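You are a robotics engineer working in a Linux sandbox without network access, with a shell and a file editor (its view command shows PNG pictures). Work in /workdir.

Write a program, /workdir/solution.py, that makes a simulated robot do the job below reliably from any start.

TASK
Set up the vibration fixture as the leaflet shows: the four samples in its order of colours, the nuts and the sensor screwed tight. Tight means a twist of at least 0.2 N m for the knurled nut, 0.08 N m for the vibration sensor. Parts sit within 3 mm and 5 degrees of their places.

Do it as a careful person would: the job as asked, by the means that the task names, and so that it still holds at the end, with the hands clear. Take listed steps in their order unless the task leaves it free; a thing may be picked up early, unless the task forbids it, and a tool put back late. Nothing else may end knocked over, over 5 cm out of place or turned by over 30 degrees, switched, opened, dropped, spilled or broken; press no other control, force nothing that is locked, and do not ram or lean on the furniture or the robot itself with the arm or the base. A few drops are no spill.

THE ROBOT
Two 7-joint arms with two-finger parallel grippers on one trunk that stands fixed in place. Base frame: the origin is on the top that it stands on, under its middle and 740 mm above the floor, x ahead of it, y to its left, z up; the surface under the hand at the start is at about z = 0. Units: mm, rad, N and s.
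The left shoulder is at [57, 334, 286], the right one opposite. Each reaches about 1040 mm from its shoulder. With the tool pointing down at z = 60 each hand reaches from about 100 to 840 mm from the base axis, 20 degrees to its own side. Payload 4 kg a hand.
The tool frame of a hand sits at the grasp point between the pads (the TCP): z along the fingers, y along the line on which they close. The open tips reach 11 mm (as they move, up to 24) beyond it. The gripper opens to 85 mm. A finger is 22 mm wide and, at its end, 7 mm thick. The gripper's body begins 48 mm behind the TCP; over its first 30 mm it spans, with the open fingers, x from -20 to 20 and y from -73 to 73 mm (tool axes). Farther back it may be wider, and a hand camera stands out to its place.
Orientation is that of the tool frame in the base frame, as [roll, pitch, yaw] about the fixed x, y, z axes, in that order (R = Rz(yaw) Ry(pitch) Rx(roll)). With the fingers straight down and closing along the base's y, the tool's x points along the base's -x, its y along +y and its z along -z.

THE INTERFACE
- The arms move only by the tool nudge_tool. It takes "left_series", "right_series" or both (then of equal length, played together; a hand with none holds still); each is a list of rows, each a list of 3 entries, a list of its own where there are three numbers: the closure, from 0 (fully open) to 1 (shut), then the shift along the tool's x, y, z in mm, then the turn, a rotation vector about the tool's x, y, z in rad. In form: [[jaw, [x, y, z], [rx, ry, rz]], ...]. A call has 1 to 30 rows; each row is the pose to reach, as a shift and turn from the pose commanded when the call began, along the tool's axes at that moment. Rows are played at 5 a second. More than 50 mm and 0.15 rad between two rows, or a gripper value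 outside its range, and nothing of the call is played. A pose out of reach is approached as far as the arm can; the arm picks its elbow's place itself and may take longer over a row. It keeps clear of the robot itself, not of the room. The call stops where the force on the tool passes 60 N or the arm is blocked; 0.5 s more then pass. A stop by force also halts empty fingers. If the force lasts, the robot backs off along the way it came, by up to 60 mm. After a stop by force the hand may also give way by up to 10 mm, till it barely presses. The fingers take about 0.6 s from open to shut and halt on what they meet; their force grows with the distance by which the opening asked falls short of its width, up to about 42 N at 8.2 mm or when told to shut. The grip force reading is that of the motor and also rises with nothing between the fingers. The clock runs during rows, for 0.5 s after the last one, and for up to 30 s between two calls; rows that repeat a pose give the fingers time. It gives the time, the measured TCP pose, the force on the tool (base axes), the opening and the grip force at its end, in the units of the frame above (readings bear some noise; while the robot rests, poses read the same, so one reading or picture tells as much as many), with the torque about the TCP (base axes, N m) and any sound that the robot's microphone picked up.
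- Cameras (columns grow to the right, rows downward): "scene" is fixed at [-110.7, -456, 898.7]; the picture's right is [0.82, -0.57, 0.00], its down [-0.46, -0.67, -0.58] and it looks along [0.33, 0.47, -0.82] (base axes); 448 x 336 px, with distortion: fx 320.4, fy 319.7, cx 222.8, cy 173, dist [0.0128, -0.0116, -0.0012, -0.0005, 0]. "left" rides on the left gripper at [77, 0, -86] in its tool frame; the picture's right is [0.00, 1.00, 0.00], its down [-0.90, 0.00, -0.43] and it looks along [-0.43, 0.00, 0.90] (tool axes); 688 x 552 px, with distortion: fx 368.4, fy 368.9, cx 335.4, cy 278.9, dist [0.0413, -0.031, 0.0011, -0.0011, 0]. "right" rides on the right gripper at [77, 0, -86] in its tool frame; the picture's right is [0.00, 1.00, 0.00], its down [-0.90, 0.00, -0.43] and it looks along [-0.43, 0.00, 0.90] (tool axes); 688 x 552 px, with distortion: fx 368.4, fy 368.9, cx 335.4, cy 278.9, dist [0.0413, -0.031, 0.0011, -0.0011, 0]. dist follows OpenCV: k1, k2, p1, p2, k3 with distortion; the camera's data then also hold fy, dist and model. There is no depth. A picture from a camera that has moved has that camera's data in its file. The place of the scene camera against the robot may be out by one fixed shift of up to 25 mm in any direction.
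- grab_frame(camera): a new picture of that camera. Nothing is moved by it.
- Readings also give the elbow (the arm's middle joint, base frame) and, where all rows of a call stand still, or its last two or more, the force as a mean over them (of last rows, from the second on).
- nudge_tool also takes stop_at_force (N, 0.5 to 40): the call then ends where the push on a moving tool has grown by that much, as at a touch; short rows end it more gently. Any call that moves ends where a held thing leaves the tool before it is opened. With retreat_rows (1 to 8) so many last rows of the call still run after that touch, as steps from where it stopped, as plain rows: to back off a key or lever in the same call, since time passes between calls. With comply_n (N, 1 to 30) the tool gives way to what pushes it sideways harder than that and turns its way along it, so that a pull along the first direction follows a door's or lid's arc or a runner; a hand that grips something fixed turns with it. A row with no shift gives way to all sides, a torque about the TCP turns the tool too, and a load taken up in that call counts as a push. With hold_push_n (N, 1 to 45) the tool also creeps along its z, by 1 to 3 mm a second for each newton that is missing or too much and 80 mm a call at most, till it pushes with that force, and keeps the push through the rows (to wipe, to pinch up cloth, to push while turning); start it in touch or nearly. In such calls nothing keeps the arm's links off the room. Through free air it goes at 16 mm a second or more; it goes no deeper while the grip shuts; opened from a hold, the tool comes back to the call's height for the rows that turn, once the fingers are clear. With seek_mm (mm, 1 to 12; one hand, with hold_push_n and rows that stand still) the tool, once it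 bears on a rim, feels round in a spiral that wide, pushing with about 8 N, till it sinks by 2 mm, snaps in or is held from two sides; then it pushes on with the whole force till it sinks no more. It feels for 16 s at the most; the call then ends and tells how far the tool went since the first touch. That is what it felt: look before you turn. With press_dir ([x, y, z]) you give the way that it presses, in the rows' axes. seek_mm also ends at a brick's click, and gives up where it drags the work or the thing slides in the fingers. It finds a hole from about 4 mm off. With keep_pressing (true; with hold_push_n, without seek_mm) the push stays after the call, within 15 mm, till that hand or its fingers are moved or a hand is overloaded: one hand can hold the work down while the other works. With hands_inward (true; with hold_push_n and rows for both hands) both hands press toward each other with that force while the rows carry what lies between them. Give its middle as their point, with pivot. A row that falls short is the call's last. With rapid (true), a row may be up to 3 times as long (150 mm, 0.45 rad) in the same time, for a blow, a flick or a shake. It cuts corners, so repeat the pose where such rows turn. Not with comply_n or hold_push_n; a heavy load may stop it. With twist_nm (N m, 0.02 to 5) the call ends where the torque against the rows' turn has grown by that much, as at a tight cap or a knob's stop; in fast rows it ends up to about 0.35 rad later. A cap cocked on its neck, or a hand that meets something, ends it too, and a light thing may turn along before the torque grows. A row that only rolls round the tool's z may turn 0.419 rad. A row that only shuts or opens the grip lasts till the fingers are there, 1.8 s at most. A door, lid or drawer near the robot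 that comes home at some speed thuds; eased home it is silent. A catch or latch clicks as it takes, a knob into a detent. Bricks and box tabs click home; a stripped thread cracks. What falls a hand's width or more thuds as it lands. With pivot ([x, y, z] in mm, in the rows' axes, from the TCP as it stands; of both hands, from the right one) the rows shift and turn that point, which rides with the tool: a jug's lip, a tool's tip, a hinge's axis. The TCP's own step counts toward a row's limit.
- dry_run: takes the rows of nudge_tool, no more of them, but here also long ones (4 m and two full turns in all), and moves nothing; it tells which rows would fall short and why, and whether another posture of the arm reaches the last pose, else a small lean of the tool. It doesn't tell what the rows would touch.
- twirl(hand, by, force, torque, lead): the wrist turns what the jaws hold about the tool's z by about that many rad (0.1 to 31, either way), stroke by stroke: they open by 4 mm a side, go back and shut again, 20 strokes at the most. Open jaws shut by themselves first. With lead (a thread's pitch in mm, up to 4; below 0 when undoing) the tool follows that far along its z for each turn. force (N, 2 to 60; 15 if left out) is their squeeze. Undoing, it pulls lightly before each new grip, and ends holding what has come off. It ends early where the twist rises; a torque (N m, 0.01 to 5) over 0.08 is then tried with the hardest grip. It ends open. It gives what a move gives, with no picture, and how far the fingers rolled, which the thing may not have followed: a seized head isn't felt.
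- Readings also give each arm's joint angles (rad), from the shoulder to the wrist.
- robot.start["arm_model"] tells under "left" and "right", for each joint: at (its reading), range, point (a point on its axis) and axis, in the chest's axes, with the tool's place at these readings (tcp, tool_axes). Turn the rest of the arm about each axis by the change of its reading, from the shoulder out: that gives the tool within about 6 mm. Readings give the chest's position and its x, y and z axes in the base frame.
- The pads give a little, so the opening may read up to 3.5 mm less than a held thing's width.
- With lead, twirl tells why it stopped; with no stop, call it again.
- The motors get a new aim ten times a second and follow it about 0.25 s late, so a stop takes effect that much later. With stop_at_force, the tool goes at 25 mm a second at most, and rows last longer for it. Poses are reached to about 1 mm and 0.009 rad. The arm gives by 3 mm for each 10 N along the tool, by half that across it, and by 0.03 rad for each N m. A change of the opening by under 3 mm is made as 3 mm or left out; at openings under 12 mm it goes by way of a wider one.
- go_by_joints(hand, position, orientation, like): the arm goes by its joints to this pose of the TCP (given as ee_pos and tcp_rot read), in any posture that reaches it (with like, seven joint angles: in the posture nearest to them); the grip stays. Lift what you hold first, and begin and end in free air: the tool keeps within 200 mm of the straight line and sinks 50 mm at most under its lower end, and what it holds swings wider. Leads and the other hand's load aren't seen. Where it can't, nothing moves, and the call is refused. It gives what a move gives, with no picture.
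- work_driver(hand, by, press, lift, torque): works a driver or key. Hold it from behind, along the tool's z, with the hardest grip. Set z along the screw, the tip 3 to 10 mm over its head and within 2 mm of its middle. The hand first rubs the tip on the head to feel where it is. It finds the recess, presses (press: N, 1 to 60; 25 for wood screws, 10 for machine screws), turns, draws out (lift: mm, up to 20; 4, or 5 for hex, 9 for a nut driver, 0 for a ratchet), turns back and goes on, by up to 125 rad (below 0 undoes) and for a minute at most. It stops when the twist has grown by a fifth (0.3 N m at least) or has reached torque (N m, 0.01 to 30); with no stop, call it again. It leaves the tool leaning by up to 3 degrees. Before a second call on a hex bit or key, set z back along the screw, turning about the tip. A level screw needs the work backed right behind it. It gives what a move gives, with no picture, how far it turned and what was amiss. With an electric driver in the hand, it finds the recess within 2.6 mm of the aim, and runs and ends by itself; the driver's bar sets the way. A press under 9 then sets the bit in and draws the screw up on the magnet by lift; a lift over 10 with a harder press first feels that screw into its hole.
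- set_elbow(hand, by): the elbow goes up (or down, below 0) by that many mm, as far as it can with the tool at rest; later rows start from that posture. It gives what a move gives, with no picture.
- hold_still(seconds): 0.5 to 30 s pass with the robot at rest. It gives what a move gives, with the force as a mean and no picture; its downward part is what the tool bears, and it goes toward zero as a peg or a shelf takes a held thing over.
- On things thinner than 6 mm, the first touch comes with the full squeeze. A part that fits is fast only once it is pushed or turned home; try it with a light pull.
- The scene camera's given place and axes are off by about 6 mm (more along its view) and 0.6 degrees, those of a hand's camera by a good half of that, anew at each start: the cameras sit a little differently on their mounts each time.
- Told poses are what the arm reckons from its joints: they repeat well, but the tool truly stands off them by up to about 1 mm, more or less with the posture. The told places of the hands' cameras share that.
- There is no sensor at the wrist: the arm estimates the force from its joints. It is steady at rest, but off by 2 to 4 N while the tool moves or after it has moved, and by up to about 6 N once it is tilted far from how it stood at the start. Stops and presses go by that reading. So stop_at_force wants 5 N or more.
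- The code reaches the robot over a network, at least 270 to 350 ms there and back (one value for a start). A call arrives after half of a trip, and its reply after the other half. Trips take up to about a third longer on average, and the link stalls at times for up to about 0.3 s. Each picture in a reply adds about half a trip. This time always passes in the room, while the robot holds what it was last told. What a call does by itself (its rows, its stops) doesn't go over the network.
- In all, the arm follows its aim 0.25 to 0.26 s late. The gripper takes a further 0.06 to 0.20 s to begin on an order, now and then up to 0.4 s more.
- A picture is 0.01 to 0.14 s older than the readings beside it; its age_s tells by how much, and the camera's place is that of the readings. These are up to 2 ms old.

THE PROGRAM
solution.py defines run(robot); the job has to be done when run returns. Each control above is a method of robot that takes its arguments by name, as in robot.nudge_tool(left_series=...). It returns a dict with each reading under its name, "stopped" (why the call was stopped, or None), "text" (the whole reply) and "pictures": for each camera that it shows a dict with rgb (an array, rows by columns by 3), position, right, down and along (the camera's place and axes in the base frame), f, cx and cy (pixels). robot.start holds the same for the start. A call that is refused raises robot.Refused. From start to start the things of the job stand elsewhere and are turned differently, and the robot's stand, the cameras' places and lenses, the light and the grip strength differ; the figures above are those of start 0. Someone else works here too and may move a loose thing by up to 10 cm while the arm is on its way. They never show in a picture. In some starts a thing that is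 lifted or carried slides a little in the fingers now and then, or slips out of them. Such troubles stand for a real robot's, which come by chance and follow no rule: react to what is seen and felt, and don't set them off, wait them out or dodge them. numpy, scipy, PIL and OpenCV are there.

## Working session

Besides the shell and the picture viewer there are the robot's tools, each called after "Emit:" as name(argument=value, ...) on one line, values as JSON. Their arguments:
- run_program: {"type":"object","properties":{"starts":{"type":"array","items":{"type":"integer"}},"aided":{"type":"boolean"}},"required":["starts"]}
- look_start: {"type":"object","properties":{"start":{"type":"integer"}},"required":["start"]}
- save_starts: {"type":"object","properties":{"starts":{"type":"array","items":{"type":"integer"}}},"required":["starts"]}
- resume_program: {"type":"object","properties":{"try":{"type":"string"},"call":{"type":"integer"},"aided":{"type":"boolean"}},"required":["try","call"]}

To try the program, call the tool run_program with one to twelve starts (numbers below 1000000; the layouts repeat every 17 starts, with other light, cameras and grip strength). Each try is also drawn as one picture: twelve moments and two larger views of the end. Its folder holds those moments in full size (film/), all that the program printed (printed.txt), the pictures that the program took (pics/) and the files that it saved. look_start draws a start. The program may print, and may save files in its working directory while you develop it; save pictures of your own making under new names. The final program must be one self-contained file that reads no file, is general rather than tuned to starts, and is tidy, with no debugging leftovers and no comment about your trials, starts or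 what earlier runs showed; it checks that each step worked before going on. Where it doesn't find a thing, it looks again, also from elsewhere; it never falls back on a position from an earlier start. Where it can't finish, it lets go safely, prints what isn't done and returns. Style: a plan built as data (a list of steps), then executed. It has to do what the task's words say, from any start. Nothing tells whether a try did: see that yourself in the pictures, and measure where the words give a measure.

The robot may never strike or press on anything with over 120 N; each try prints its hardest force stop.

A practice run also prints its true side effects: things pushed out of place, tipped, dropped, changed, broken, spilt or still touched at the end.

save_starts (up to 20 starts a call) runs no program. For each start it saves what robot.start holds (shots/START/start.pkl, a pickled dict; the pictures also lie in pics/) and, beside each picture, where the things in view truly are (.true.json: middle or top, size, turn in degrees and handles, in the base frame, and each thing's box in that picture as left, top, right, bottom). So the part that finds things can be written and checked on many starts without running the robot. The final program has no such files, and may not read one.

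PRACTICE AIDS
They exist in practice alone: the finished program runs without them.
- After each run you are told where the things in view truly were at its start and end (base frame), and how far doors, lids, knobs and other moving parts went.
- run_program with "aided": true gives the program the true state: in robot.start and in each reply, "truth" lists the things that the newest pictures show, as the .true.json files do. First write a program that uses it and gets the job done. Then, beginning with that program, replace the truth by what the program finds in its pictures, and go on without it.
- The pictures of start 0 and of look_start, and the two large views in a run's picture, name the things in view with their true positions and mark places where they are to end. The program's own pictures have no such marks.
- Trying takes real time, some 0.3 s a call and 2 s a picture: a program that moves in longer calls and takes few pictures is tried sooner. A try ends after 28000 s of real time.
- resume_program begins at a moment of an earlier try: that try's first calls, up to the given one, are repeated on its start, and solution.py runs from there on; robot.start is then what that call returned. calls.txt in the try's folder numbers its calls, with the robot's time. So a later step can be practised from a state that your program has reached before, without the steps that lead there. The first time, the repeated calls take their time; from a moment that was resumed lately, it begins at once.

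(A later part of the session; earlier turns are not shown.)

```bash
cd /workdir && cat dev/src/g_cell.py dev/src/c_shapes.py
```

```text
# ---------------------------------------------------------------------------------------------
# The workplace, as far as it is known
# ---------------------------------------------------------------------------------------------

# In the plate's frame: the table's free top and the partitions round it.
TABLE_AREA = np.array(((-400, -600), (400, 600)))
PARTITIONS = [box((398, -620, -20), (460, 620, 330)), box((135, -900, -20), (185, -598, 330)),
              box((-600, -1500, -20), (460, -650, 300))]
UNSEEN = box((-400, -900, 0), (1200, 900, 345))


class Cell:
    """The robot with what it has seen of the plate, the leaflet and the parts."""

    def __init__(self, robot):
        self.robot, self.reading = robot, robot.start
        self.arms = {side: Arm(self, side) for side in SIDE}
        self.plate = self.leaflet = self.holder = None
        self.parts = all_parts()
        self.working = None

    def call(self, control, **arguments):
        try:
            reply = getattr(self.robot, control)(**arguments)
        except self.robot.Refused as refusal:
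            raise Trouble(f"{control} was refused: {refusal}") from refusal
        if "left_ee_pos" in reply:
            self.reading = reply
        return reply

    def walls(self):
        boxes = [] if self.plate is None else placed(self.plate, PARTITIONS)
        return boxes + ([] if self.leaflet is None else placed(self.leaflet, LEAFLET_STAND))

    def screens(self):
        """The fixed things that may hide a part from the camera."""
        boxes = [] if self.plate is None else placed(self.plate, PLATE.boxes)
        return self.walls() + boxes + ([] if self.holder is None else placed(self.holder, HOLDER.boxes))

    def part_boxes(self, but=()):
        return [one for part in self.parts if part not in but and part.pose is not None for one in part.boxes()]

    def obstacles(self, but=()):
        return self.screens() + self.part_boxes(but) + [UNSEEN] * (self.leaflet is None)

    def on_table(self, points, margin=0.0):
        local = apply(inv(self.plate), points)[..., :2]
        inside = ((local > TABLE_AREA[0] + margin) & (local < TABLE_AREA[1] - margin)).all(-1)
        return (inside & (clearance(points[:, None], 0.0, self.screens()) > 0)
                & (clearance(points[:, None] * (1, 1, 0), 0.0, self.walls()) > 0))

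    def table_points(self):
        (front, right), (back, left) = TABLE_AREA
        points = apply(self.plate, np.mgrid[front + 30:back:40, right + 30:left:40, -8:-7].reshape(3, -1).T)
        solid = self.screens() + MAST[:1] + column("left") + column("right")
        return points[clearance(points[:, None], 10.0, solid) > 0]

    def view_of(self, point, distance, arms=None, unlike=(), along=(0, 0, -1)):
        """A picture of the point, by the hand that gets it most easily, from a side not used in `unlike`."""
        choices = []
        for arm in arms or self.arms.values():
            tools, cost = arm.view_choices(point, distance, along)
            for view in unlike:
                if view.arm is arm and norm(view.eye - point) < 2 * distance:
                    cost += 3 * np.exp(-norm(turn_of(inv(view.tool) @ tools), axis=1) ** 2)
            cost += 1.0 * (arm is not self.working)
            choices += [(cost[index], arm, tools[index]) for index in np.argsort(cost)[:3] if np.isfinite(cost[index])]
        for _, arm, tool in sorted(choices, key=lambda choice: choice[0]):
            with suppress(NoWay):
                arm.travel(tool)
                return arm.look()
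        raise NoWay(f"no hand gets a view of {np.round(point)}")

    # Finding the bearings

    def find_plate(self):
        views = []
        for x, y in ((280, 0), (260, -130), (280, 130), (380, 0), (200, 0), (280, 0)):
            view = self.view_of(np.array((x, y, 0.0)), 520, unlike=views)
            views.append(view)
            sight = view.sight(PLATE_TOP)
            for point in patches(view, sight, "grey", PLATE_TOP, 110):
                if 100 < point[0] < 520 and abs(point[1]) < 350:
                    score, pose = best_match(view, sight, PLATE, shift(z=PLATE_TOP), point, np.arange(-6, 7) / 5, 90)
                    pose, support = fit_edges([view], PLATE, pose, (5, 5, 0, 0, 0, 0.04))
                    if score > 0.7 and support > 0.5:
                        self.plate = pose
                        return views
        raise Trouble("the plate is nowhere to be seen")

    def find_leaflet(self, views):
        for _ in range(5):
            pose, score = leaflet_behind(views[-1], self.plate)
            if score > 0.7:
                self.leaflet = fit_edges(views[-1:], LEAFLET, pose, (4, 6, 0, 0, 0, 0.02))[0]
                return
            views.append(self.view_of(apply(self.plate, [(180, 80, 0)])[0], 520, unlike=views))
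        raise Trouble("the leaflet is nowhere to be seen")

    def calibrate_camera(self, arm):
        views, sightings = [], []
        for distance, aside in ((300, 60), (300, -60), (220, 0), (220, 30), (280, -30), (240, 0), (300, 0), (220, 0)):
            view = self.view_of(apply(self.plate, [(-25, aside, 0)])[0], distance, [arm], views)
            views.append(view)
            points, pixels = plate_dots(view, fit_edges([view], PLATE, self.plate, (3, 3, 2, 0, 0, 0.015))[0])
            if len(points) >= 10:
                sightings.append((view, points, pixels))
            if len(sightings) >= 5:
                arm.mount, self.plate, error = calibrate(sightings, self.plate)
                if error < 0.4:
                    return views
        raise Trouble(f"the {arm.side} camera could not be calibrated")

    def read_leaflet(self, views):
        """The order of the colours, from the leaflet's view from above."""
        for _ in range(5):
            panel = apply(self.leaflet @ LEANING, [(0, PANEL_AT[0], PANEL_AT[1] - 10)])[0]
            views.append(self.view_of(panel, 270, unlike=views[-1:], along=self.leaflet[:3, :3] @ (0.7, 0, -0.7)))
            self.leaflet = fit_edges(views, LEAFLET, self.leaflet, (3, 4, 0, 0, 0, 0.015))[0]
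            order = colour_order(views[-1], self.leaflet)
            if order:
                return order
        raise Trouble("the order of the colours can't be read from the leaflet")

    # Finding the parts

    def lost(self):
        held = [arm.load for arm in self.arms.values()]
        return [part for part in self.parts if part.pose is None and part not in held]

    def scan(self, points, distance, views):
        """Adds views, each of the place where most of the points are still unseen, till all are seen."""
        weights = np.ones(len(points))
        nearness = np.exp(-norm(points[:, None] - points, axis=2) ** 2 / (0.35 * distance) ** 2)

        def tick_off(view):
            close = norm(points - view.eye, axis=1) < 1.35 * distance
            weights[close & view.shows(points, self.screens(), border=25)] *= 0.05

        for view in views:
            tick_off(view)
        while (weights > 0.3).any():
            index = np.argmax(nearness @ np.where(weights > 0.3, weights, 0) * (weights > 0.3))
            with suppress(NoWay):
                views.append(self.view_of(points[index], distance, unlike=views))
                tick_off(views[-1])
            weights[norm(points - points[index], axis=1) < 60] *= 0.25

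    def evidence(self, views, part, pose):
        """Fits the part to the nearest views that show it. Gives how sure the find is, and the pose."""
        shape, screens = part.seen_as, self.screens() + self.part_boxes(but=[part])
        skin = apply(pose, shape.skin)
        views = [view for view in views if view.shows(skin, screens).mean() > 0.5]
        views = sorted(views, key=lambda view: norm(view.eye - origin(pose)))[:3]
        if not views:
            return 0.0, pose
        distances = np.array([norm(view.eye - origin(pose)) for view in views])
        turn = 3 / shape.radius * (len(part.turns(pose)) > 1)
        pose, support = fit_edges(views, shape, pose, (3, 3, 0, 0, 0, turn), about(z=heading(pose))[:3, :3], screens)
        scores = [match(view, view.sight(origin(pose)[2], screens), shape, pose, 2, 0.5)[0] for view in views]
        sure = (np.average(scores, weights=distances ** -4) + support) / 2 * (support > 0.35)
        poses, body = (pose, moved_to(about(z=PI) @ pose, origin(pose))), part.shape.boxes[0].pose
        if part.handled and part.mark is not None and gap(poses[0] @ body, poses[1] @ body)[0] < 1:
            marks = [np.mean([mark_shows(view, part, one) for view in views]) for one in poses]
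            return sure + 0.1 * max(marks), poses[np.argmax(marks)]
        return sure, pose

    def finds(self, views, sights, part):
        """The places where the views seem to show such a part, with how sure each is."""
        shape, found = part.seen_as, []
        for rest in part.likely_rests():
            taken = []
            for view, sight in zip(views, sights):
                for point in patches(view, sight, part.look, origin(rest)[2], 22):
                    if self.on_table(point[None], 5)[0] and clearance(point[None], 0.0, taken) > 4:
                        score, pose = best_match(view, sight, shape, rest, point, part.turns(rest), 0.9 * shape.radius)
                        sure, pose = self.evidence(views, part, pose) if score > 0.45 else (0.0, pose)
                        if sure > 0.55 and self.on_table(origin(pose)[None])[0]:
                            found.append((sure, part.name, pose))
                        if sure > 0.75:
                            taken += placed(pose, shape.boxes)
        return found

    def spot(self, views):
        """Looks for the lost parts in these views. The steel ones look alike, so they vie for the places."""
        for _, group in itertools.groupby(self.lost(), key=lambda part: part.look == "steel" or part.name):
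            group = list(group)
            sights = [view.sight(10, self.screens() + self.part_boxes()) for view in views]
            kinds = {part.name: part for part in sorted(group, key=lambda part: part.handled)}
            finds = [find for part in kinds.values() for find in self.finds(views, sights, part)]
            for sure, name, pose in sorted(finds, key=lambda find: -find[0]):
                part = next((part for part in group if part.name == name and part.pose is None), None)
                if part and all(clearance(apply(pose, scale * part.shape.skin), 0.0, self.part_boxes()) > -3
                                for scale in (1, 0.3)):
                    part.pose, part.doubtful = pose, sure < 0.72

    def search(self, points, distance, views):
        """Looks over these points for the lost parts, and from close by at what it is in doubt about."""
        self.scan(points, distance, views)
        self.spot(views)
        visited = []
        for _ in range(4):
            doubted = [part for part in self.parts if part.pose is not None and part.doubtful
                       and all(norm(origin(part.pose) - point) > 20 for point in visited)]
            for part in doubted:
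                visited.append(origin(part.pose))
                with suppress(NoWay):
                    views.append(self.view_of(origin(part.pose), 130 + 1.4 * max(part.shape.radius, 50)))
            if not doubted:
                break
            for part in doubted:
                part.pose = None
            self.spot(views)
        for part in self.parts:
            part.doubtful = False

    def search_heap(self, part, point):
        """Looks from all sides for a part that may lie on or against other things, and then from closer by."""
        views, sure, pose = [], 0.0, shift(*point[:2], 30)
        for distance, tilt in ((300, 0.3), (200, 0.55)):
            for turn in scattered(1, 0, (0, 0, 9)) @ round_about(3) @ about(y=tilt):
                with suppress(NoWay):
                    views.append(self.view_of(origin(pose), distance, unlike=views, along=-turn[:3, 2]))
            sure, pose = StrayVolume(self, views, part, point).best() if views else (sure, pose)
            if sure < 0.45:
                return
        if sure > 0.72:
            part.pose = pose

    def search_nearby(self, views=()):
        """Looks for the parts that have gone from their places, round where they were. A steel part may well have
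        rolled away, and is easily mistaken on the fixture, so it is only looked for on the table here."""
        places = [part.last_seen for part in self.lost() if part.last_seen is not None]
        if places:
            points = self.table_points()
            self.search(points[norm(points[:, None] - places, axis=2).min(1) < 135], 330, list(views))
        for part in self.lost():
            if part.last_seen is not None and part.handled and part.look != "steel":
                self.search_heap(part, part.last_seen)
        for part in self.parts:
            part.last_seen = None

    def loose(self, name):
        return [part for part in self.parts if part.name == name and not part.fitted and part.pose is not None]

    def at_hand(self, name):
        """The loose parts of this kind. If none is known, the table is searched for them, and then the fixture."""
        for distance in (440, 320):
            if not self.loose(name):
                self.search(self.table_points(), distance, [])
        for part in self.lost():
            if not self.loose(name) and part.name == name:
                part.handled, part.seen_as = True, part.shape
                self.search_heap(part, apply(self.plate, [(-25, 0, 0)])[0])
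        if not self.loose(name):
            raise Trouble(f"no {name} is to be found")
        return self.loose(name)

    def review(self, view, target):
        """Takes the target's pose afresh from a close view, and looks whether its neighbours are still there."""
        for part in self.parts:
            if part is target or part.pose is None or part.fitted or gap(part.pose, target.pose)[0] > 220:
                continue
            screens = self.screens() + self.part_boxes(but=[part])
            if view.shows(apply(part.pose, part.seen_as.skin), screens).mean() > 0.8:
                if match(view, view.sight(origin(part.pose)[2], screens), part.seen_as, part.pose, 10)[0] < 0.2:
                    part.lose()
        sight = view.sight(origin(target.pose)[2], self.screens() + self.part_boxes(but=[target]))
        slid = [best_match(view, sight, target.seen_as, rest, origin(target.pose), target.turns(rest), 12)[1]
                for rest in target.likely_rests()]
        (sure, pose), *others = [self.evidence([view], target, pose) for pose in (target.pose, *slid)]
        sure, pose = max((sure + 0.03, pose), *others, key=lambda one: one[0])
        enough = 0.56 if self.on_table(np.array([(*origin(pose)[:2], 5)]))[0] else 0.45
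        if sure > (enough if norm(origin(pose) - origin(target.pose)) < 5 else 0.7):
            target.pose = pose
        else:
            target.lose()


# ---------------------------------------------------------------------------------------------
# The shapes of the things
# ---------------------------------------------------------------------------------------------

class Solid:
    """A convex piece of a thing, and the material that it looks like (None if that can't be relied on)."""

    def __init__(self, points, look):
        self.points, self.look = np.array(points, float), look
        self.hull = ConvexHull(self.points)
        self.planes = np.unique(self.hull.equations.round(6), axis=0)

    def depth(self, points):
        return -(points @ self.planes[:, :3].T + self.planes[:, 3]).max(1)

    def hides(self, eye, points):
        start = self.planes[:, :3] @ eye + self.planes[:, 3] + 0.1
        rate = (points - eye) @ self.planes[:, :3].T + 1e-12
        crossing = -start / rate
        enter = np.where(rate < 0, crossing, 0).max(1)
        return enter < np.where(rate > 0, crossing, 1).min(1).clip(max=1)

    def coloured(self, pose, eye):
        """The corners of the faces that show the material. Bright metal mirrors the table,
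        save for the faces that mirror what is above."""
        points = apply(pose, self.points)
        if self.look != "steel":
            return points
        normals, ray = self.hull.equations[:, :3] @ pose[:3, :3].T, points.mean(0) - eye
        facing = normals @ ray
        return points[np.unique(self.hull.simplices[(facing < 0) & (ray[2] > 2 * facing * normals[:, 2])])]

    def edges(self, spacing, least):
        """Rows of: a point on an edge, the edge's direction, and the normals of its two faces."""
        rows = []
        for face, (corners, neighbours) in enumerate(zip(self.hull.simplices, self.hull.neighbors)):
            for opposite, other in enumerate(neighbours):
                first, second = self.hull.equations[[face, other], :3]
                if other > face and first @ second < 0.9999:
                    start, end = self.points[np.delete(corners, opposite)]
                    count = max(least, int(norm(end - start) / spacing + RANDOM.random()))
                    rows += [np.r_[start + (end - start) * (k + 0.5) / count, (end - start) / norm(end - start),
                                   first, second] for k in range(count)]
        return np.array(rows)


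def cuboid(low, high, look):
    return Solid(list(itertools.product(*zip(low, high))), look)


def bevelled(low, high, bevel, look):
    corners = np.array(list(itertools.product(*zip(low, high))))
    inward = bevel * np.sign(corners.mean(0) - corners)
    return Solid(np.vstack([corners + inward * others for others in 1 - np.eye(3)]), look)


def turned(profile, look, sides=32, at=np.eye(4)):
    """A round or many-sided piece about z, from pairs of corner radius and height."""
    angles = (np.arange(sides) + 0.5) * 2 * PI / sides
    return Solid(apply(at, [(r * np.cos(a), r * np.sin(a), z) for r, z in profile for a in angles]), look)


class Shape:
    """A thing made of convex pieces. Holes are rims (x, y, z, radius, +1 on top or -1 below).
    Its edges are kept as points at this spacing, at least so many on each."""

    def __init__(self, solids, holes=(), spacing=2.5, least=0):
        self.solids = solids
        angles = np.arange(20) * PI / 10
        circle = np.c_[np.cos(angles), np.sin(angles), 0 * angles]
        self.rims = [((x, y, z) + radius * circle, np.array((0, 0, facing))) for x, y, z, radius, facing in holes]
        self.boxes = [box(solid.points.min(0), solid.points.max(0)) for solid in solids]
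        self.corners = np.vstack([solid.points for solid in solids])
        self.radius = norm(self.corners, axis=1).max()
        edges = []
        for solid in solids:
            rows = solid.edges(spacing, least)
            for other in solids:
                if other is not solid:
                    rows = rows[other.depth(rows[:, :3]) < -0.05]
            edges.append(rows)
        for rim, facing in self.rims:
            edges.append(np.c_[rim, np.roll(circle, 5, 0), 0 * rim + facing, 0 * rim])
        self.edges = np.vstack(edges)
        cells = (self.edges[:, :3] // 7).astype(int)
        self.skin = self.edges[np.unique(cells, axis=0, return_index=True)[1], :3]

    def outline(self, eye):
        """Points and directions of the edges that show from the eye, in the shape's own frame."""
        points, directions, first, second = np.hsplit(self.edges, 4)
        faces = [((eye - points) * normal).sum(1) > 0 for normal in (first, second)]
        shown = (faces[0] != faces[1]) | (faces[0] & ((first * second).sum(1) < 0.85))
        points, directions = points[shown], directions[shown]
        free = ~np.any([solid.hides(eye, points) for solid in self.solids], axis=0)
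        return points[free], directions[free]


STUD_U, STUD_V, STUD_TOP = 32.0, 96.0, 54.0
VEES = (63.0, 21.0, -21.0, -63.0)
PLATE_TOP = 18.0
BLOCK_AT, SLOT_AT = (-86.0, 45.0), (-90.0, -50.0)
STUDS = [(u, v) for v in (STUD_V, -STUD_V) for u in (STUD_U, -STUD_U)]
PLATE_DOTS = np.array([(u, v, 0.0) for u in (0, -58) for v in range(-100, 101, 25)])
LENGTHWISE = about(y=PI / 2)


def plate_shape():
    """Its origin is on the top face between the studs; x points to the back, y to the left."""
    (block_u, block_v), (slot_u, slot_v) = BLOCK_AT, SLOT_AT
    stud = ((4, 0), (4, STUD_TOP - 1.5), (3.2, STUD_TOP))
    return Shape([bevelled((-108, -122, -PLATE_TOP), (58, 122, 0), 2.0, "grey"),
                  cuboid((slot_u - 4.8, slot_v - 28.7, 0), (slot_u + 4.8, slot_v + 28.7, 15), "black")]
                 + [turned(stud, "grey", 16, shift(u, v)) for u, v in STUDS]
                 + [turned(((3, 0), (3, 12)), "grey", 16, shift(block_u, block_v + v)) for v in (-14, 14)],
                 [(u, v, 0, 1.7, 1) for u, v, _ in PLATE_DOTS])


def saddle_shape():
    marks = (108, *VEES, -108)
    solids = [cuboid((-108, -11, -10), (108, 11, 0), "black")]
    for high, low in zip(marks, marks[1:]):
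        top = (low + 10 * (low > -108), high - 10 * (high < 108))
        solids.append(Solid([(x, y, z) for y in (-11, 11) for z, span in ((0, (low, high)), (10, top)) for x in span],
                            "black"))
    return Shape(solids, [(x, 0, 10 * up, 4.4, up) for x in (-STUD_V, STUD_V) for up in (1, -1)], 3.0)


def sample_shape(colour):
    return Shape([turned(((14.6, -13), (14.6, 13)), colour, 8, LENGTHWISE)]
                 + [turned(((9, 13 * end), (9, 44.3 * end)), "grey", at=LENGTHWISE) for end in (1, -1)]
                 + [turned(((7.9, 44.3 * end), (4.2, 56.5 * end)), colour, at=LENGTHWISE) for end in (1, -1)])


PLATE, SADDLE = plate_shape(), saddle_shape()
BAR = Shape([cuboid((-108, -11, -6), (108, 11, 6), "gold")],
            [(x, 0, 6 * up, 4.4, up) for x in (-STUD_V, STUD_V) for up in (1, -1)], 3.0)
NUT = Shape([turned(((12.9, -2.6), (12.2, 7.5)), "steel"), turned(((8.1, -7.5), (8.1, -2.6)), None, 24)],
            [(0, 0, 7.5 * up, 4.0, up) for up in (1, -1)], 2.0)
NUT_BOSS = Shape([turned(((8.1, -7.5), (8.1, -3)), None, 24)], spacing=0.7)
BLOCK = Shape([cuboid((-23, -12, -10), (23, 12, 10), "blue"), turned(((2.5, 10), (2.5, 17)), None, 16)],
              [(x, 0, 10 * up, 3.3, up) for x in (-14, 14) for up in (1, -1)], 2.0)
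BLOCK_STUD = Shape([turned(((2.5, 11), (2.5, 17)), None, 16)], spacing=0.4)
SENSOR = Shape([turned(((11, -13), (11, -4)), "steel", 6), turned(((9, -4), (9, 12.5)), "steel"),
                turned(((3, 12.5), (3, 19.5)), "gold", 16)], [(0, 0, -13, 3.0, -1)], 1.5)
TAG = Shape([cuboid((-25, -1.5, -22.5), (25, 1.5, 22.5), "yellow")], least=12)
LETTERING = Shape([cuboid((-18, -1.9, 7), (18, 1.9, 12), None)], spacing=1.0)
HOLDER = Shape([bevelled((-34, -18, -30.5), (34, 18, -22.5), 1.5, None),
                cuboid((-28.7, -4.8, -22.5), (28.7, 4.8, -7.5), None)])
TAG_IN_HOLDER = Shape([cuboid((-25, -1.5, -7.5), (25, 1.5, 22.5), "yellow"), *HOLDER.solids], least=6)

# The leaflet's origin is the middle of its lower edge; x points away from the reader.
LEANING = about(y=PI / 6)
LEAFLET = Shape([Solid(apply(LEANING, list(itertools.product((0, 2), (-210, 210), (0, 306)))), "white")], spacing=8.0)
LEAFLET_STAND = placed(LEANING, [box((0, -210, 0), (4, 210, 306), 2)]) + [
    box((0, -210, 0), (195, 210, 3)), box((80, -210, 0), (190, 210, 130)), box((140, -210, 0), (170, 210, 240))]
PANEL_AT, PANEL_SCALE = (-102.0, 60.0), 0.42
```

```bash
cd /workdir && cat dev/src/i_job.py
```

```text
# ---------------------------------------------------------------------------------------------
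# Fitting parts
# ---------------------------------------------------------------------------------------------

@dataclass(eq=False)
class Seat:
    """A part's place on the fixture."""
    kind: str
    pose: np.ndarray            # in the plate's frame
    depth: float                # how far above its place the part first meets the fixture
    pitch: float = 0.0          # of its thread
    torque: float = 0.0
    guided: bool = True         # whether the fixture holds the part all round
    base: "Seat" = None         # the part that it sits on, if that is a better guide than the plate
    part: Part = None

    def way(self, tool):
        """The poses that the tool goes through, from the seat outwards."""
        turned_on = [tool @ about(z=angle) for angle in (1.6, 0.8) if self.pitch]
        return [*turned_on, tool, shift(z=self.depth + 20) @ tool]


def seat_in(view, seat):
    """The seat's pose as this very picture shows it."""
    arm, cell = view.arm, view.arm.cell
    screens = [] if arm.load is None else placed(view.tool @ arm.hold, arm.load.shape.boxes)
    base = seat.base and seat.base.part
    plate, support = fit_edges([view], PLATE, cell.plate, (1.2, 1.2, 0.6, 0.003, 0.003, 0.008), cell.plate[:3, :3],
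                               screens + cell.part_boxes())
    plate = plate if support > 0.4 else cell.plate
    if base:
        pose, support = fit_edges([view], base.shape, plate @ seat.base.pose, (0.4, 0.4, 0.1, 0, 0, 0.02),
                                  screens=screens + cell.part_boxes(but=[base]))
        plate = pose @ inv(seat.base.pose) if support > 0.4 else plate
    return plate @ seat.pose


def offset_from_seat(view, seat, guess, spread):
    """Finds the seat's part near `guess`, a pose relative to the seat. Gives the seat's pose and that offset."""
    cell, home = view.arm.cell, seat_in(view, seat)
    pose, support = fit_edges([view], seat.part.shape, home @ guess, spread, home[:3, :3],
                              cell.screens() + cell.part_boxes(but=[seat.part]))
    if support < 0.4:
        raise Trouble(f"the {seat.kind} can't be seen in its place")
    return home, inv(home) @ pose


def line_up(arm, seat, like):
    """Brings the held part just over its seat. Gives the tool's pose with the part at home."""
    for attempt in range(4):
        home = seat_in(look_at_load(arm), seat) @ like @ inv(arm.hold)
        distance, angle = gap(arm.hold, arm.grip.hold)
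        if distance > arm.load.slack or angle > 0.2:
            raise Trouble(f"the {seat.kind} has slid in the fingers")
        error = (origin(home) - origin(arm.aim))[:2]
        arm.line(shift(z=seat.depth + 3) @ home, step=8.0)
        if attempt and norm(error) < 1:
            break
    return home


def bring(cell, seat):
    """Brings a part to just over the seat. Gives the arm, and the turn of the part that it counts on."""
    arm = fetch(cell, seat)
    like = at_seat(arm, arm.load, seat)[arm.grip].like
    arm.travel(*seat.way(cell.plate @ seat.pose @ like @ inv(arm.hold))[::-1])
    return arm, like


def leave(arm):
    """Takes the open hand up from a seat. Gives its view of it."""
    arm.rise(135)
    arm.set_opening(FULL_OPENING)
    return arm.look()


def is_seated(cell, seat, views):
    """Tells whether the part is at its seat, if need be after more looks. If it is not, it counts as lost."""
    part = seat.part
    guess = inv(cell.plate @ seat.pose) @ part.pose
    for index in range(3):
        if index == len(views):
            views.append(cell.view_of(origin(part.pose), 200, unlike=views))
        with suppress(Trouble):
            view = views[index]
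            home, offset = offset_from_seat(view, seat, guess, (1.5, 1.5, 0.7, 0.01, 0.01, 0.01))
            sight = view.sight(origin(part.pose)[2], cell.screens() + cell.part_boxes(but=[part]))
            distance, angle = gap(guess, offset)
            if distance < 2.8 and angle < 0.08 and match(view, sight, part.shape, home @ offset, 1, 0.5)[0] > 0.2:
                part.fitted = True
                return True
    part.lose()
    seat.part = None
    return False


def already_there(cell, seat):
    """After a mishap the part may be at its seat all the same, even if it was dropped just over it."""
    home = cell.plate @ seat.pose @ shift(z=seat.depth if seat.pitch else 0)
    for part in cell.lost():
        if part.name == seat.kind and part.last_seen is not None and norm((part.last_seen - origin(home))[:2]) < 40:
            seat.part, part.pose = part, home
            break
    return seat.part is not None and is_seated(cell, seat, [])


def sits_true(arm, seat, like):
    """With the held part on its seat, its height is known, and so the camera tells well where it is."""
    view = arm.look()
    home = seat_in(view, seat) @ like
    pose, support = fit_edges([view], arm.load.shape, home, (2.5, 0.5, 0.1, 0.004, 0.01, 0.008), home[:3, :3])
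    if support > 0.4:
        arm.hold = inv(view.tool) @ pose
    return support > 0.4 and gap(home, pose)[0] < 1.7


def goes_home(arm, seat, like, feel):
    """Lowers the held part onto its seat, if so asked feeling for the way in, and tells whether it is at home."""
    home = line_up(arm, seat, like)
    arm.line(shift(z=seat.depth - 3) @ home, shift(z=-2.5) @ home, step=3.0, stop_at_force=TOUCH)
    if feel and seat.guided and origin(arm.tool)[2] - origin(home)[2] >= 4:
        arm.feel_for_hole()
    if origin(arm.tool)[2] - origin(home)[2] < (4 if seat.guided else 8):
        if seat.guided or sits_true(arm, seat, like):
            return True
    arm.line(shift(z=seat.depth + 8) @ home, step=5.0, stop_at_force=15)
    return False


def put_in(cell, seat):
    if already_there(cell, seat):
        return
    arm, like = bring(cell, seat)
    if not any(goes_home(arm, seat, like, feel=attempt > 0) for attempt in range(5)):
        raise Trouble(f"the {seat.kind} does not go home")
    seat.part = arm.load
    let_go(arm, arm.grip.width + 5)
    seat.part.pose = cell.plate @ seat.pose @ like
    if not is_seated(cell, seat, [leave(arm)]):
        raise Trouble(f"the {seat.kind} is not in its place")


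# ---------------------------------------------------------------------------------------------
# Screwing
# ---------------------------------------------------------------------------------------------

class Screwing:
    """A hand at a threaded part. Heights are above the seat; angles count clockwise from the hand's first pose."""

    def __init__(self, arm, seat, part, home, height):
        self.arm, self.seat, self.height, self.angle = arm, seat, height, 0.0
        self.axis, self.hold = origin(home), next(grip for grip in part.grips if grip.fits)
        self.yaw = station(arm.aim)[3]
        angles = np.arange(-22, 23) * 0.2
        tools = np.array([self.tool(angle, 0) for angle in angles])
        centres, radii = hand_balls(self.hold.width + 9)
        around = [other for other in arm.cell.parts if other.fitted] + [part]
        things = arm.cell.walls() + arm.cell.part_boxes(but=around) + arm.robot_around(at_rest=False)
        rolls = np.unwrap(postures(arm.side, tools)[0][:, len(SWIVELS) // 2, 6])
        rolls += arm.read("joint angles")[6] - rolls[22]
        barred = angles[(clearance(apply(tools, centres), radii, things) < 6) | (np.abs(rolls) > 2.3)]
        self.last = min(barred[barred > 0], default=4.6) - 0.2
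        self.first = max(max(barred[barred < 0], default=-4.6) + 0.2, self.last - 4.2)

    def tool(self, angle, height):
        above = height + origin(inv(self.hold.hold))[2]
        return shift(*self.axis) @ shift(z=above) @ pointing_down(self.yaw - angle)

    def roll(self, angle, sink=0.0, **options):
        count = int(abs(angle) / 0.38) + 1
        shares = np.r_[np.arange(1, count + 1) / count, 1][:, None]
        stopped = self.arm.play(self.arm.aim @ frame(shares * (0, 0, sink), shares * (0, 0, angle)), **options)
        self.follow(self.angle + angle / (1 + stopped))
        return stopped

    def follow(self, about_here):
        self.angle = about_here + wrap(self.yaw - station(self.arm.aim)[3] - about_here)

    def measure(self):
        home, offset = offset_from_seat(self.arm.look(), self.seat, shift(z=self.height), (0.1, 0.1, 1.5, 0, 0, 0))
        self.axis, self.height = origin(home), origin(offset)[2]
        self.seat.part.pose = self.arm.cell.plate @ self.seat.pose @ shift(z=self.height)

    def wind_back(self):
        """Opens, turns back, and sets the hand by the part as the camera shows it now."""
        self.arm.set_opening(self.hold.width + 9)
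        self.roll(self.first - self.angle)
        self.arm.ease_elbow()
        self.measure()
        if gap(self.arm.aim, self.tool(self.angle, self.height))[0] > 0.7:
            self.arm.line(self.tool(self.angle, self.height))

    def run_down(self, gap_left):
        stopped = False
        for _ in range(20):
            self.wind_back()
            if self.height < (2.5 if stopped else gap_left + 0.2):
                return
            sink = min(self.height - gap_left, (self.last - self.angle) * self.seat.pitch / (2 * PI))
            self.arm.set_opening(self.hold.width - 3)
            stopped = self.roll(2 * PI * sink / self.seat.pitch, sink, twist_nm=0.5)
            self.height -= sink
        raise Trouble(f"the {self.seat.kind} does not run down its thread")

    def twist(self, torque, squeeze):
        """Turns on by one stroke. Tells whether the twist rose to this torque, and whether the part went down."""
        before = self.height
        reply = self.arm.skill("twirl", by=min(self.last - self.first, 3.0), force=squeeze, torque=torque,
                               lead=self.seat.pitch)
        self.follow(self.first + 1.5)
        self.wind_back()
        return "torque asked" in reply["text"], before - self.height > 0.25 * self.seat.pitch


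def start_thread(cell, seat):
    arm, like = bring(cell, seat)
    for attempt in range(4):
        home = line_up(arm, seat, like)
        arm.line(shift(z=seat.depth - 5) @ home, step=1.5, stop_at_force=TOUCH)
        if attempt % 2:
            arm.feel_for_hole()
        hand = Screwing(arm, seat, arm.load, home @ arm.hold, seat.depth)
        hand.roll(hand.last, hold_push_n=TOUCH)
        hand.height = origin(arm.tool)[2] - origin(home)[2]
        if hand.height < seat.depth - 1.8 or arm.line(shift(z=10) @ arm.aim, step=1.5, stop_at_force=TOUCH + 3):
            seat.part = arm.load
            let_go(arm, arm.grip.width + 9)
            seat.part.pose = cell.plate @ seat.pose @ shift(z=hand.height)
            return hand
        hand.roll(-hand.angle)
    raise Trouble(f"the {seat.kind} does not take its thread")


def reach_for(cell, seat):
    """Brings an open hand round the part that is on this thread."""
    part = seat.part
    found = {arm: at_seat(arm, part, seat) for arm in cell.arms.values()}
    _, arm, grip, _ = cheapest(found, found)
    if arm is None:
        raise NoWay(f"no hand can get at the {seat.kind}")
    height = origin(inv(cell.plate @ seat.pose) @ part.pose)[2]
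    tool = cell.plate @ seat.pose @ shift(z=height) @ found[arm][grip].like @ inv(grip.hold)
    arm.travel(shift(z=35) @ tool, tool)
    arm.set_opening(grip.width + 12)
    hand = Screwing(arm, seat, part, cell.plate @ seat.pose, height)
    hand.measure()
    if arm.line(hand.tool(0, hand.height + 20), hand.tool(0, hand.height), step=5.0, stop_at_force=TOUCH + 3):
        raise Trouble(f"the fingers met something on their way to the {seat.kind}")
    return hand


def screw_on(cell, seat):
    """Starts the part on its thread and runs it down to just short of its seat."""
    hand = reach_for(cell, seat) if already_there(cell, seat) else start_thread(cell, seat)
    hand.run_down(0.6)
    seat.part.fitted = True
    leave(hand.arm)


def snug(cell, seat):
    """Turns the part on till a light grip slips on it."""
    hand = reach_for(cell, seat)
    hand.wind_back()
    for _ in range(6):
        _, sank = hand.twist(0.08, squeeze=9)
        if not sank:
            return leave(hand.arm)
    raise Trouble(f"the {seat.kind} does not come to bear")


def tighten(cell, seat):
    """The arm feels a twist only roughly, so the part has to stand well over its torque twice without going down.
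    Each time that the hardest grip has left it where it was, a smaller margin will do."""
    hand, stood, idle = reach_for(cell, seat), 0, 0
    hand.wind_back()
    for _ in range(12):
        rose, sank = hand.twist(max(1.25 * seat.torque + 0.08 - 0.02 * idle, seat.torque + 0.03), squeeze=45)
        stood, idle = (rose, 0) if sank else (stood + rose, idle + 1)
        if stood >= 2 and hand.height < 1:
            return leave(hand.arm)
    raise Trouble(f"the {seat.kind} does not come tight on its seat")


# ---------------------------------------------------------------------------------------------
# The job
# ---------------------------------------------------------------------------------------------

TRIES = 8


def plan(colours):
    """The leaflet's steps, each an action and the seat that it is about. A bar rocks on the samples and
    squeezes them out if it is clamped alone, so all nuts are run down, and all are snug, before any is tightened."""
    rows = (STUD_U, -STUD_U)
    saddles = [Seat("saddle", shift(u, 0, 10) @ ASIDE, STUD_TOP) for u in rows]
    samples = [Seat(f"{colour} sample", shift(0.4, v, 22.7), 22, guided=False) for colour, v in zip(colours, VEES)]
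    bars = [Seat("bar", shift(u, 0, 37.7) @ ASIDE, STUD_TOP - 31.7) for u in rows]
    nuts = [Seat("nut", shift(u, v, 51.0), STUD_TOP - 43.5, pitch=1.25, torque=0.2) for u, v in STUDS]
    block_seat = Seat("block", shift(*BLOCK_AT, 10) @ ASIDE, 12)
    sensor_seat = Seat("sensor", shift(*BLOCK_AT, 32.6), 7.4, pitch=0.8, torque=0.08, base=block_seat)
    tag_seat = Seat("tag", shift(*SLOT_AT, 22.5) @ ASIDE, 15)
    return [*((put_in, seat) for seat in saddles + samples + bars),
            *((action, seat) for action in (screw_on, snug, tighten) for seat in nuts),
            (put_in, block_seat), (screw_on, sensor_seat), (tighten, sensor_seat), (put_in, tag_seat)]


def get_bearings(cell):
    """Finds the plate, calibrates the cameras, reads the leaflet and finds the parts. Gives the colours' order."""
    for arm in cell.arms.values():
        arm.rise(385)
    views = cell.find_plate()
    cell.find_leaflet(views)
    for arm in sorted(cell.arms.values(), key=lambda arm: arm.parked):
        views += cell.calibrate_camera(arm)
    colours = cell.read_leaflet(views)
    cell.search(cell.table_points(), 440, views)
    return colours


def persist(cell, action, *arguments):
    """Does something, clearing up and starting it anew after each mishap."""
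    for attempt in range(TRIES):
        try:
            if attempt:
                recover(cell)
            return action(cell, *arguments)
        except Trouble as trouble:
            print(f"Mishap: {trouble}")
    raise Trouble(f"{TRIES} tries have failed")


def stand_clear(cell):
    """Lets go of whatever is held and takes the hands away."""
    with suppress(Trouble):
        recover(cell)
    for arm in cell.arms.values():
        with suppress(Trouble):
            if arm.load is not None:
                arm.line(shift(z=-origin(arm.aim)[2]) @ arm.aim, step=5.0, stop_at_force=TOUCH)
                let_go(arm, arm.opening + 8)
                back_off(arm)
            arm.park()


def run(robot):
    cell, steps = Cell(robot), None
    try:
        steps = plan(persist(cell, get_bearings))
        while steps:
            persist(cell, *steps[0])
            steps.pop(0)
        print("The fixture is set up.")
    except Trouble as trouble:
        left = "everything" if steps is None else ", ".join(f"{action.__name__} {seat.kind}" for action, seat in steps)
        print(f"Given up, as {trouble}. Not done: {left}.")
    stand_clear(cell)
```

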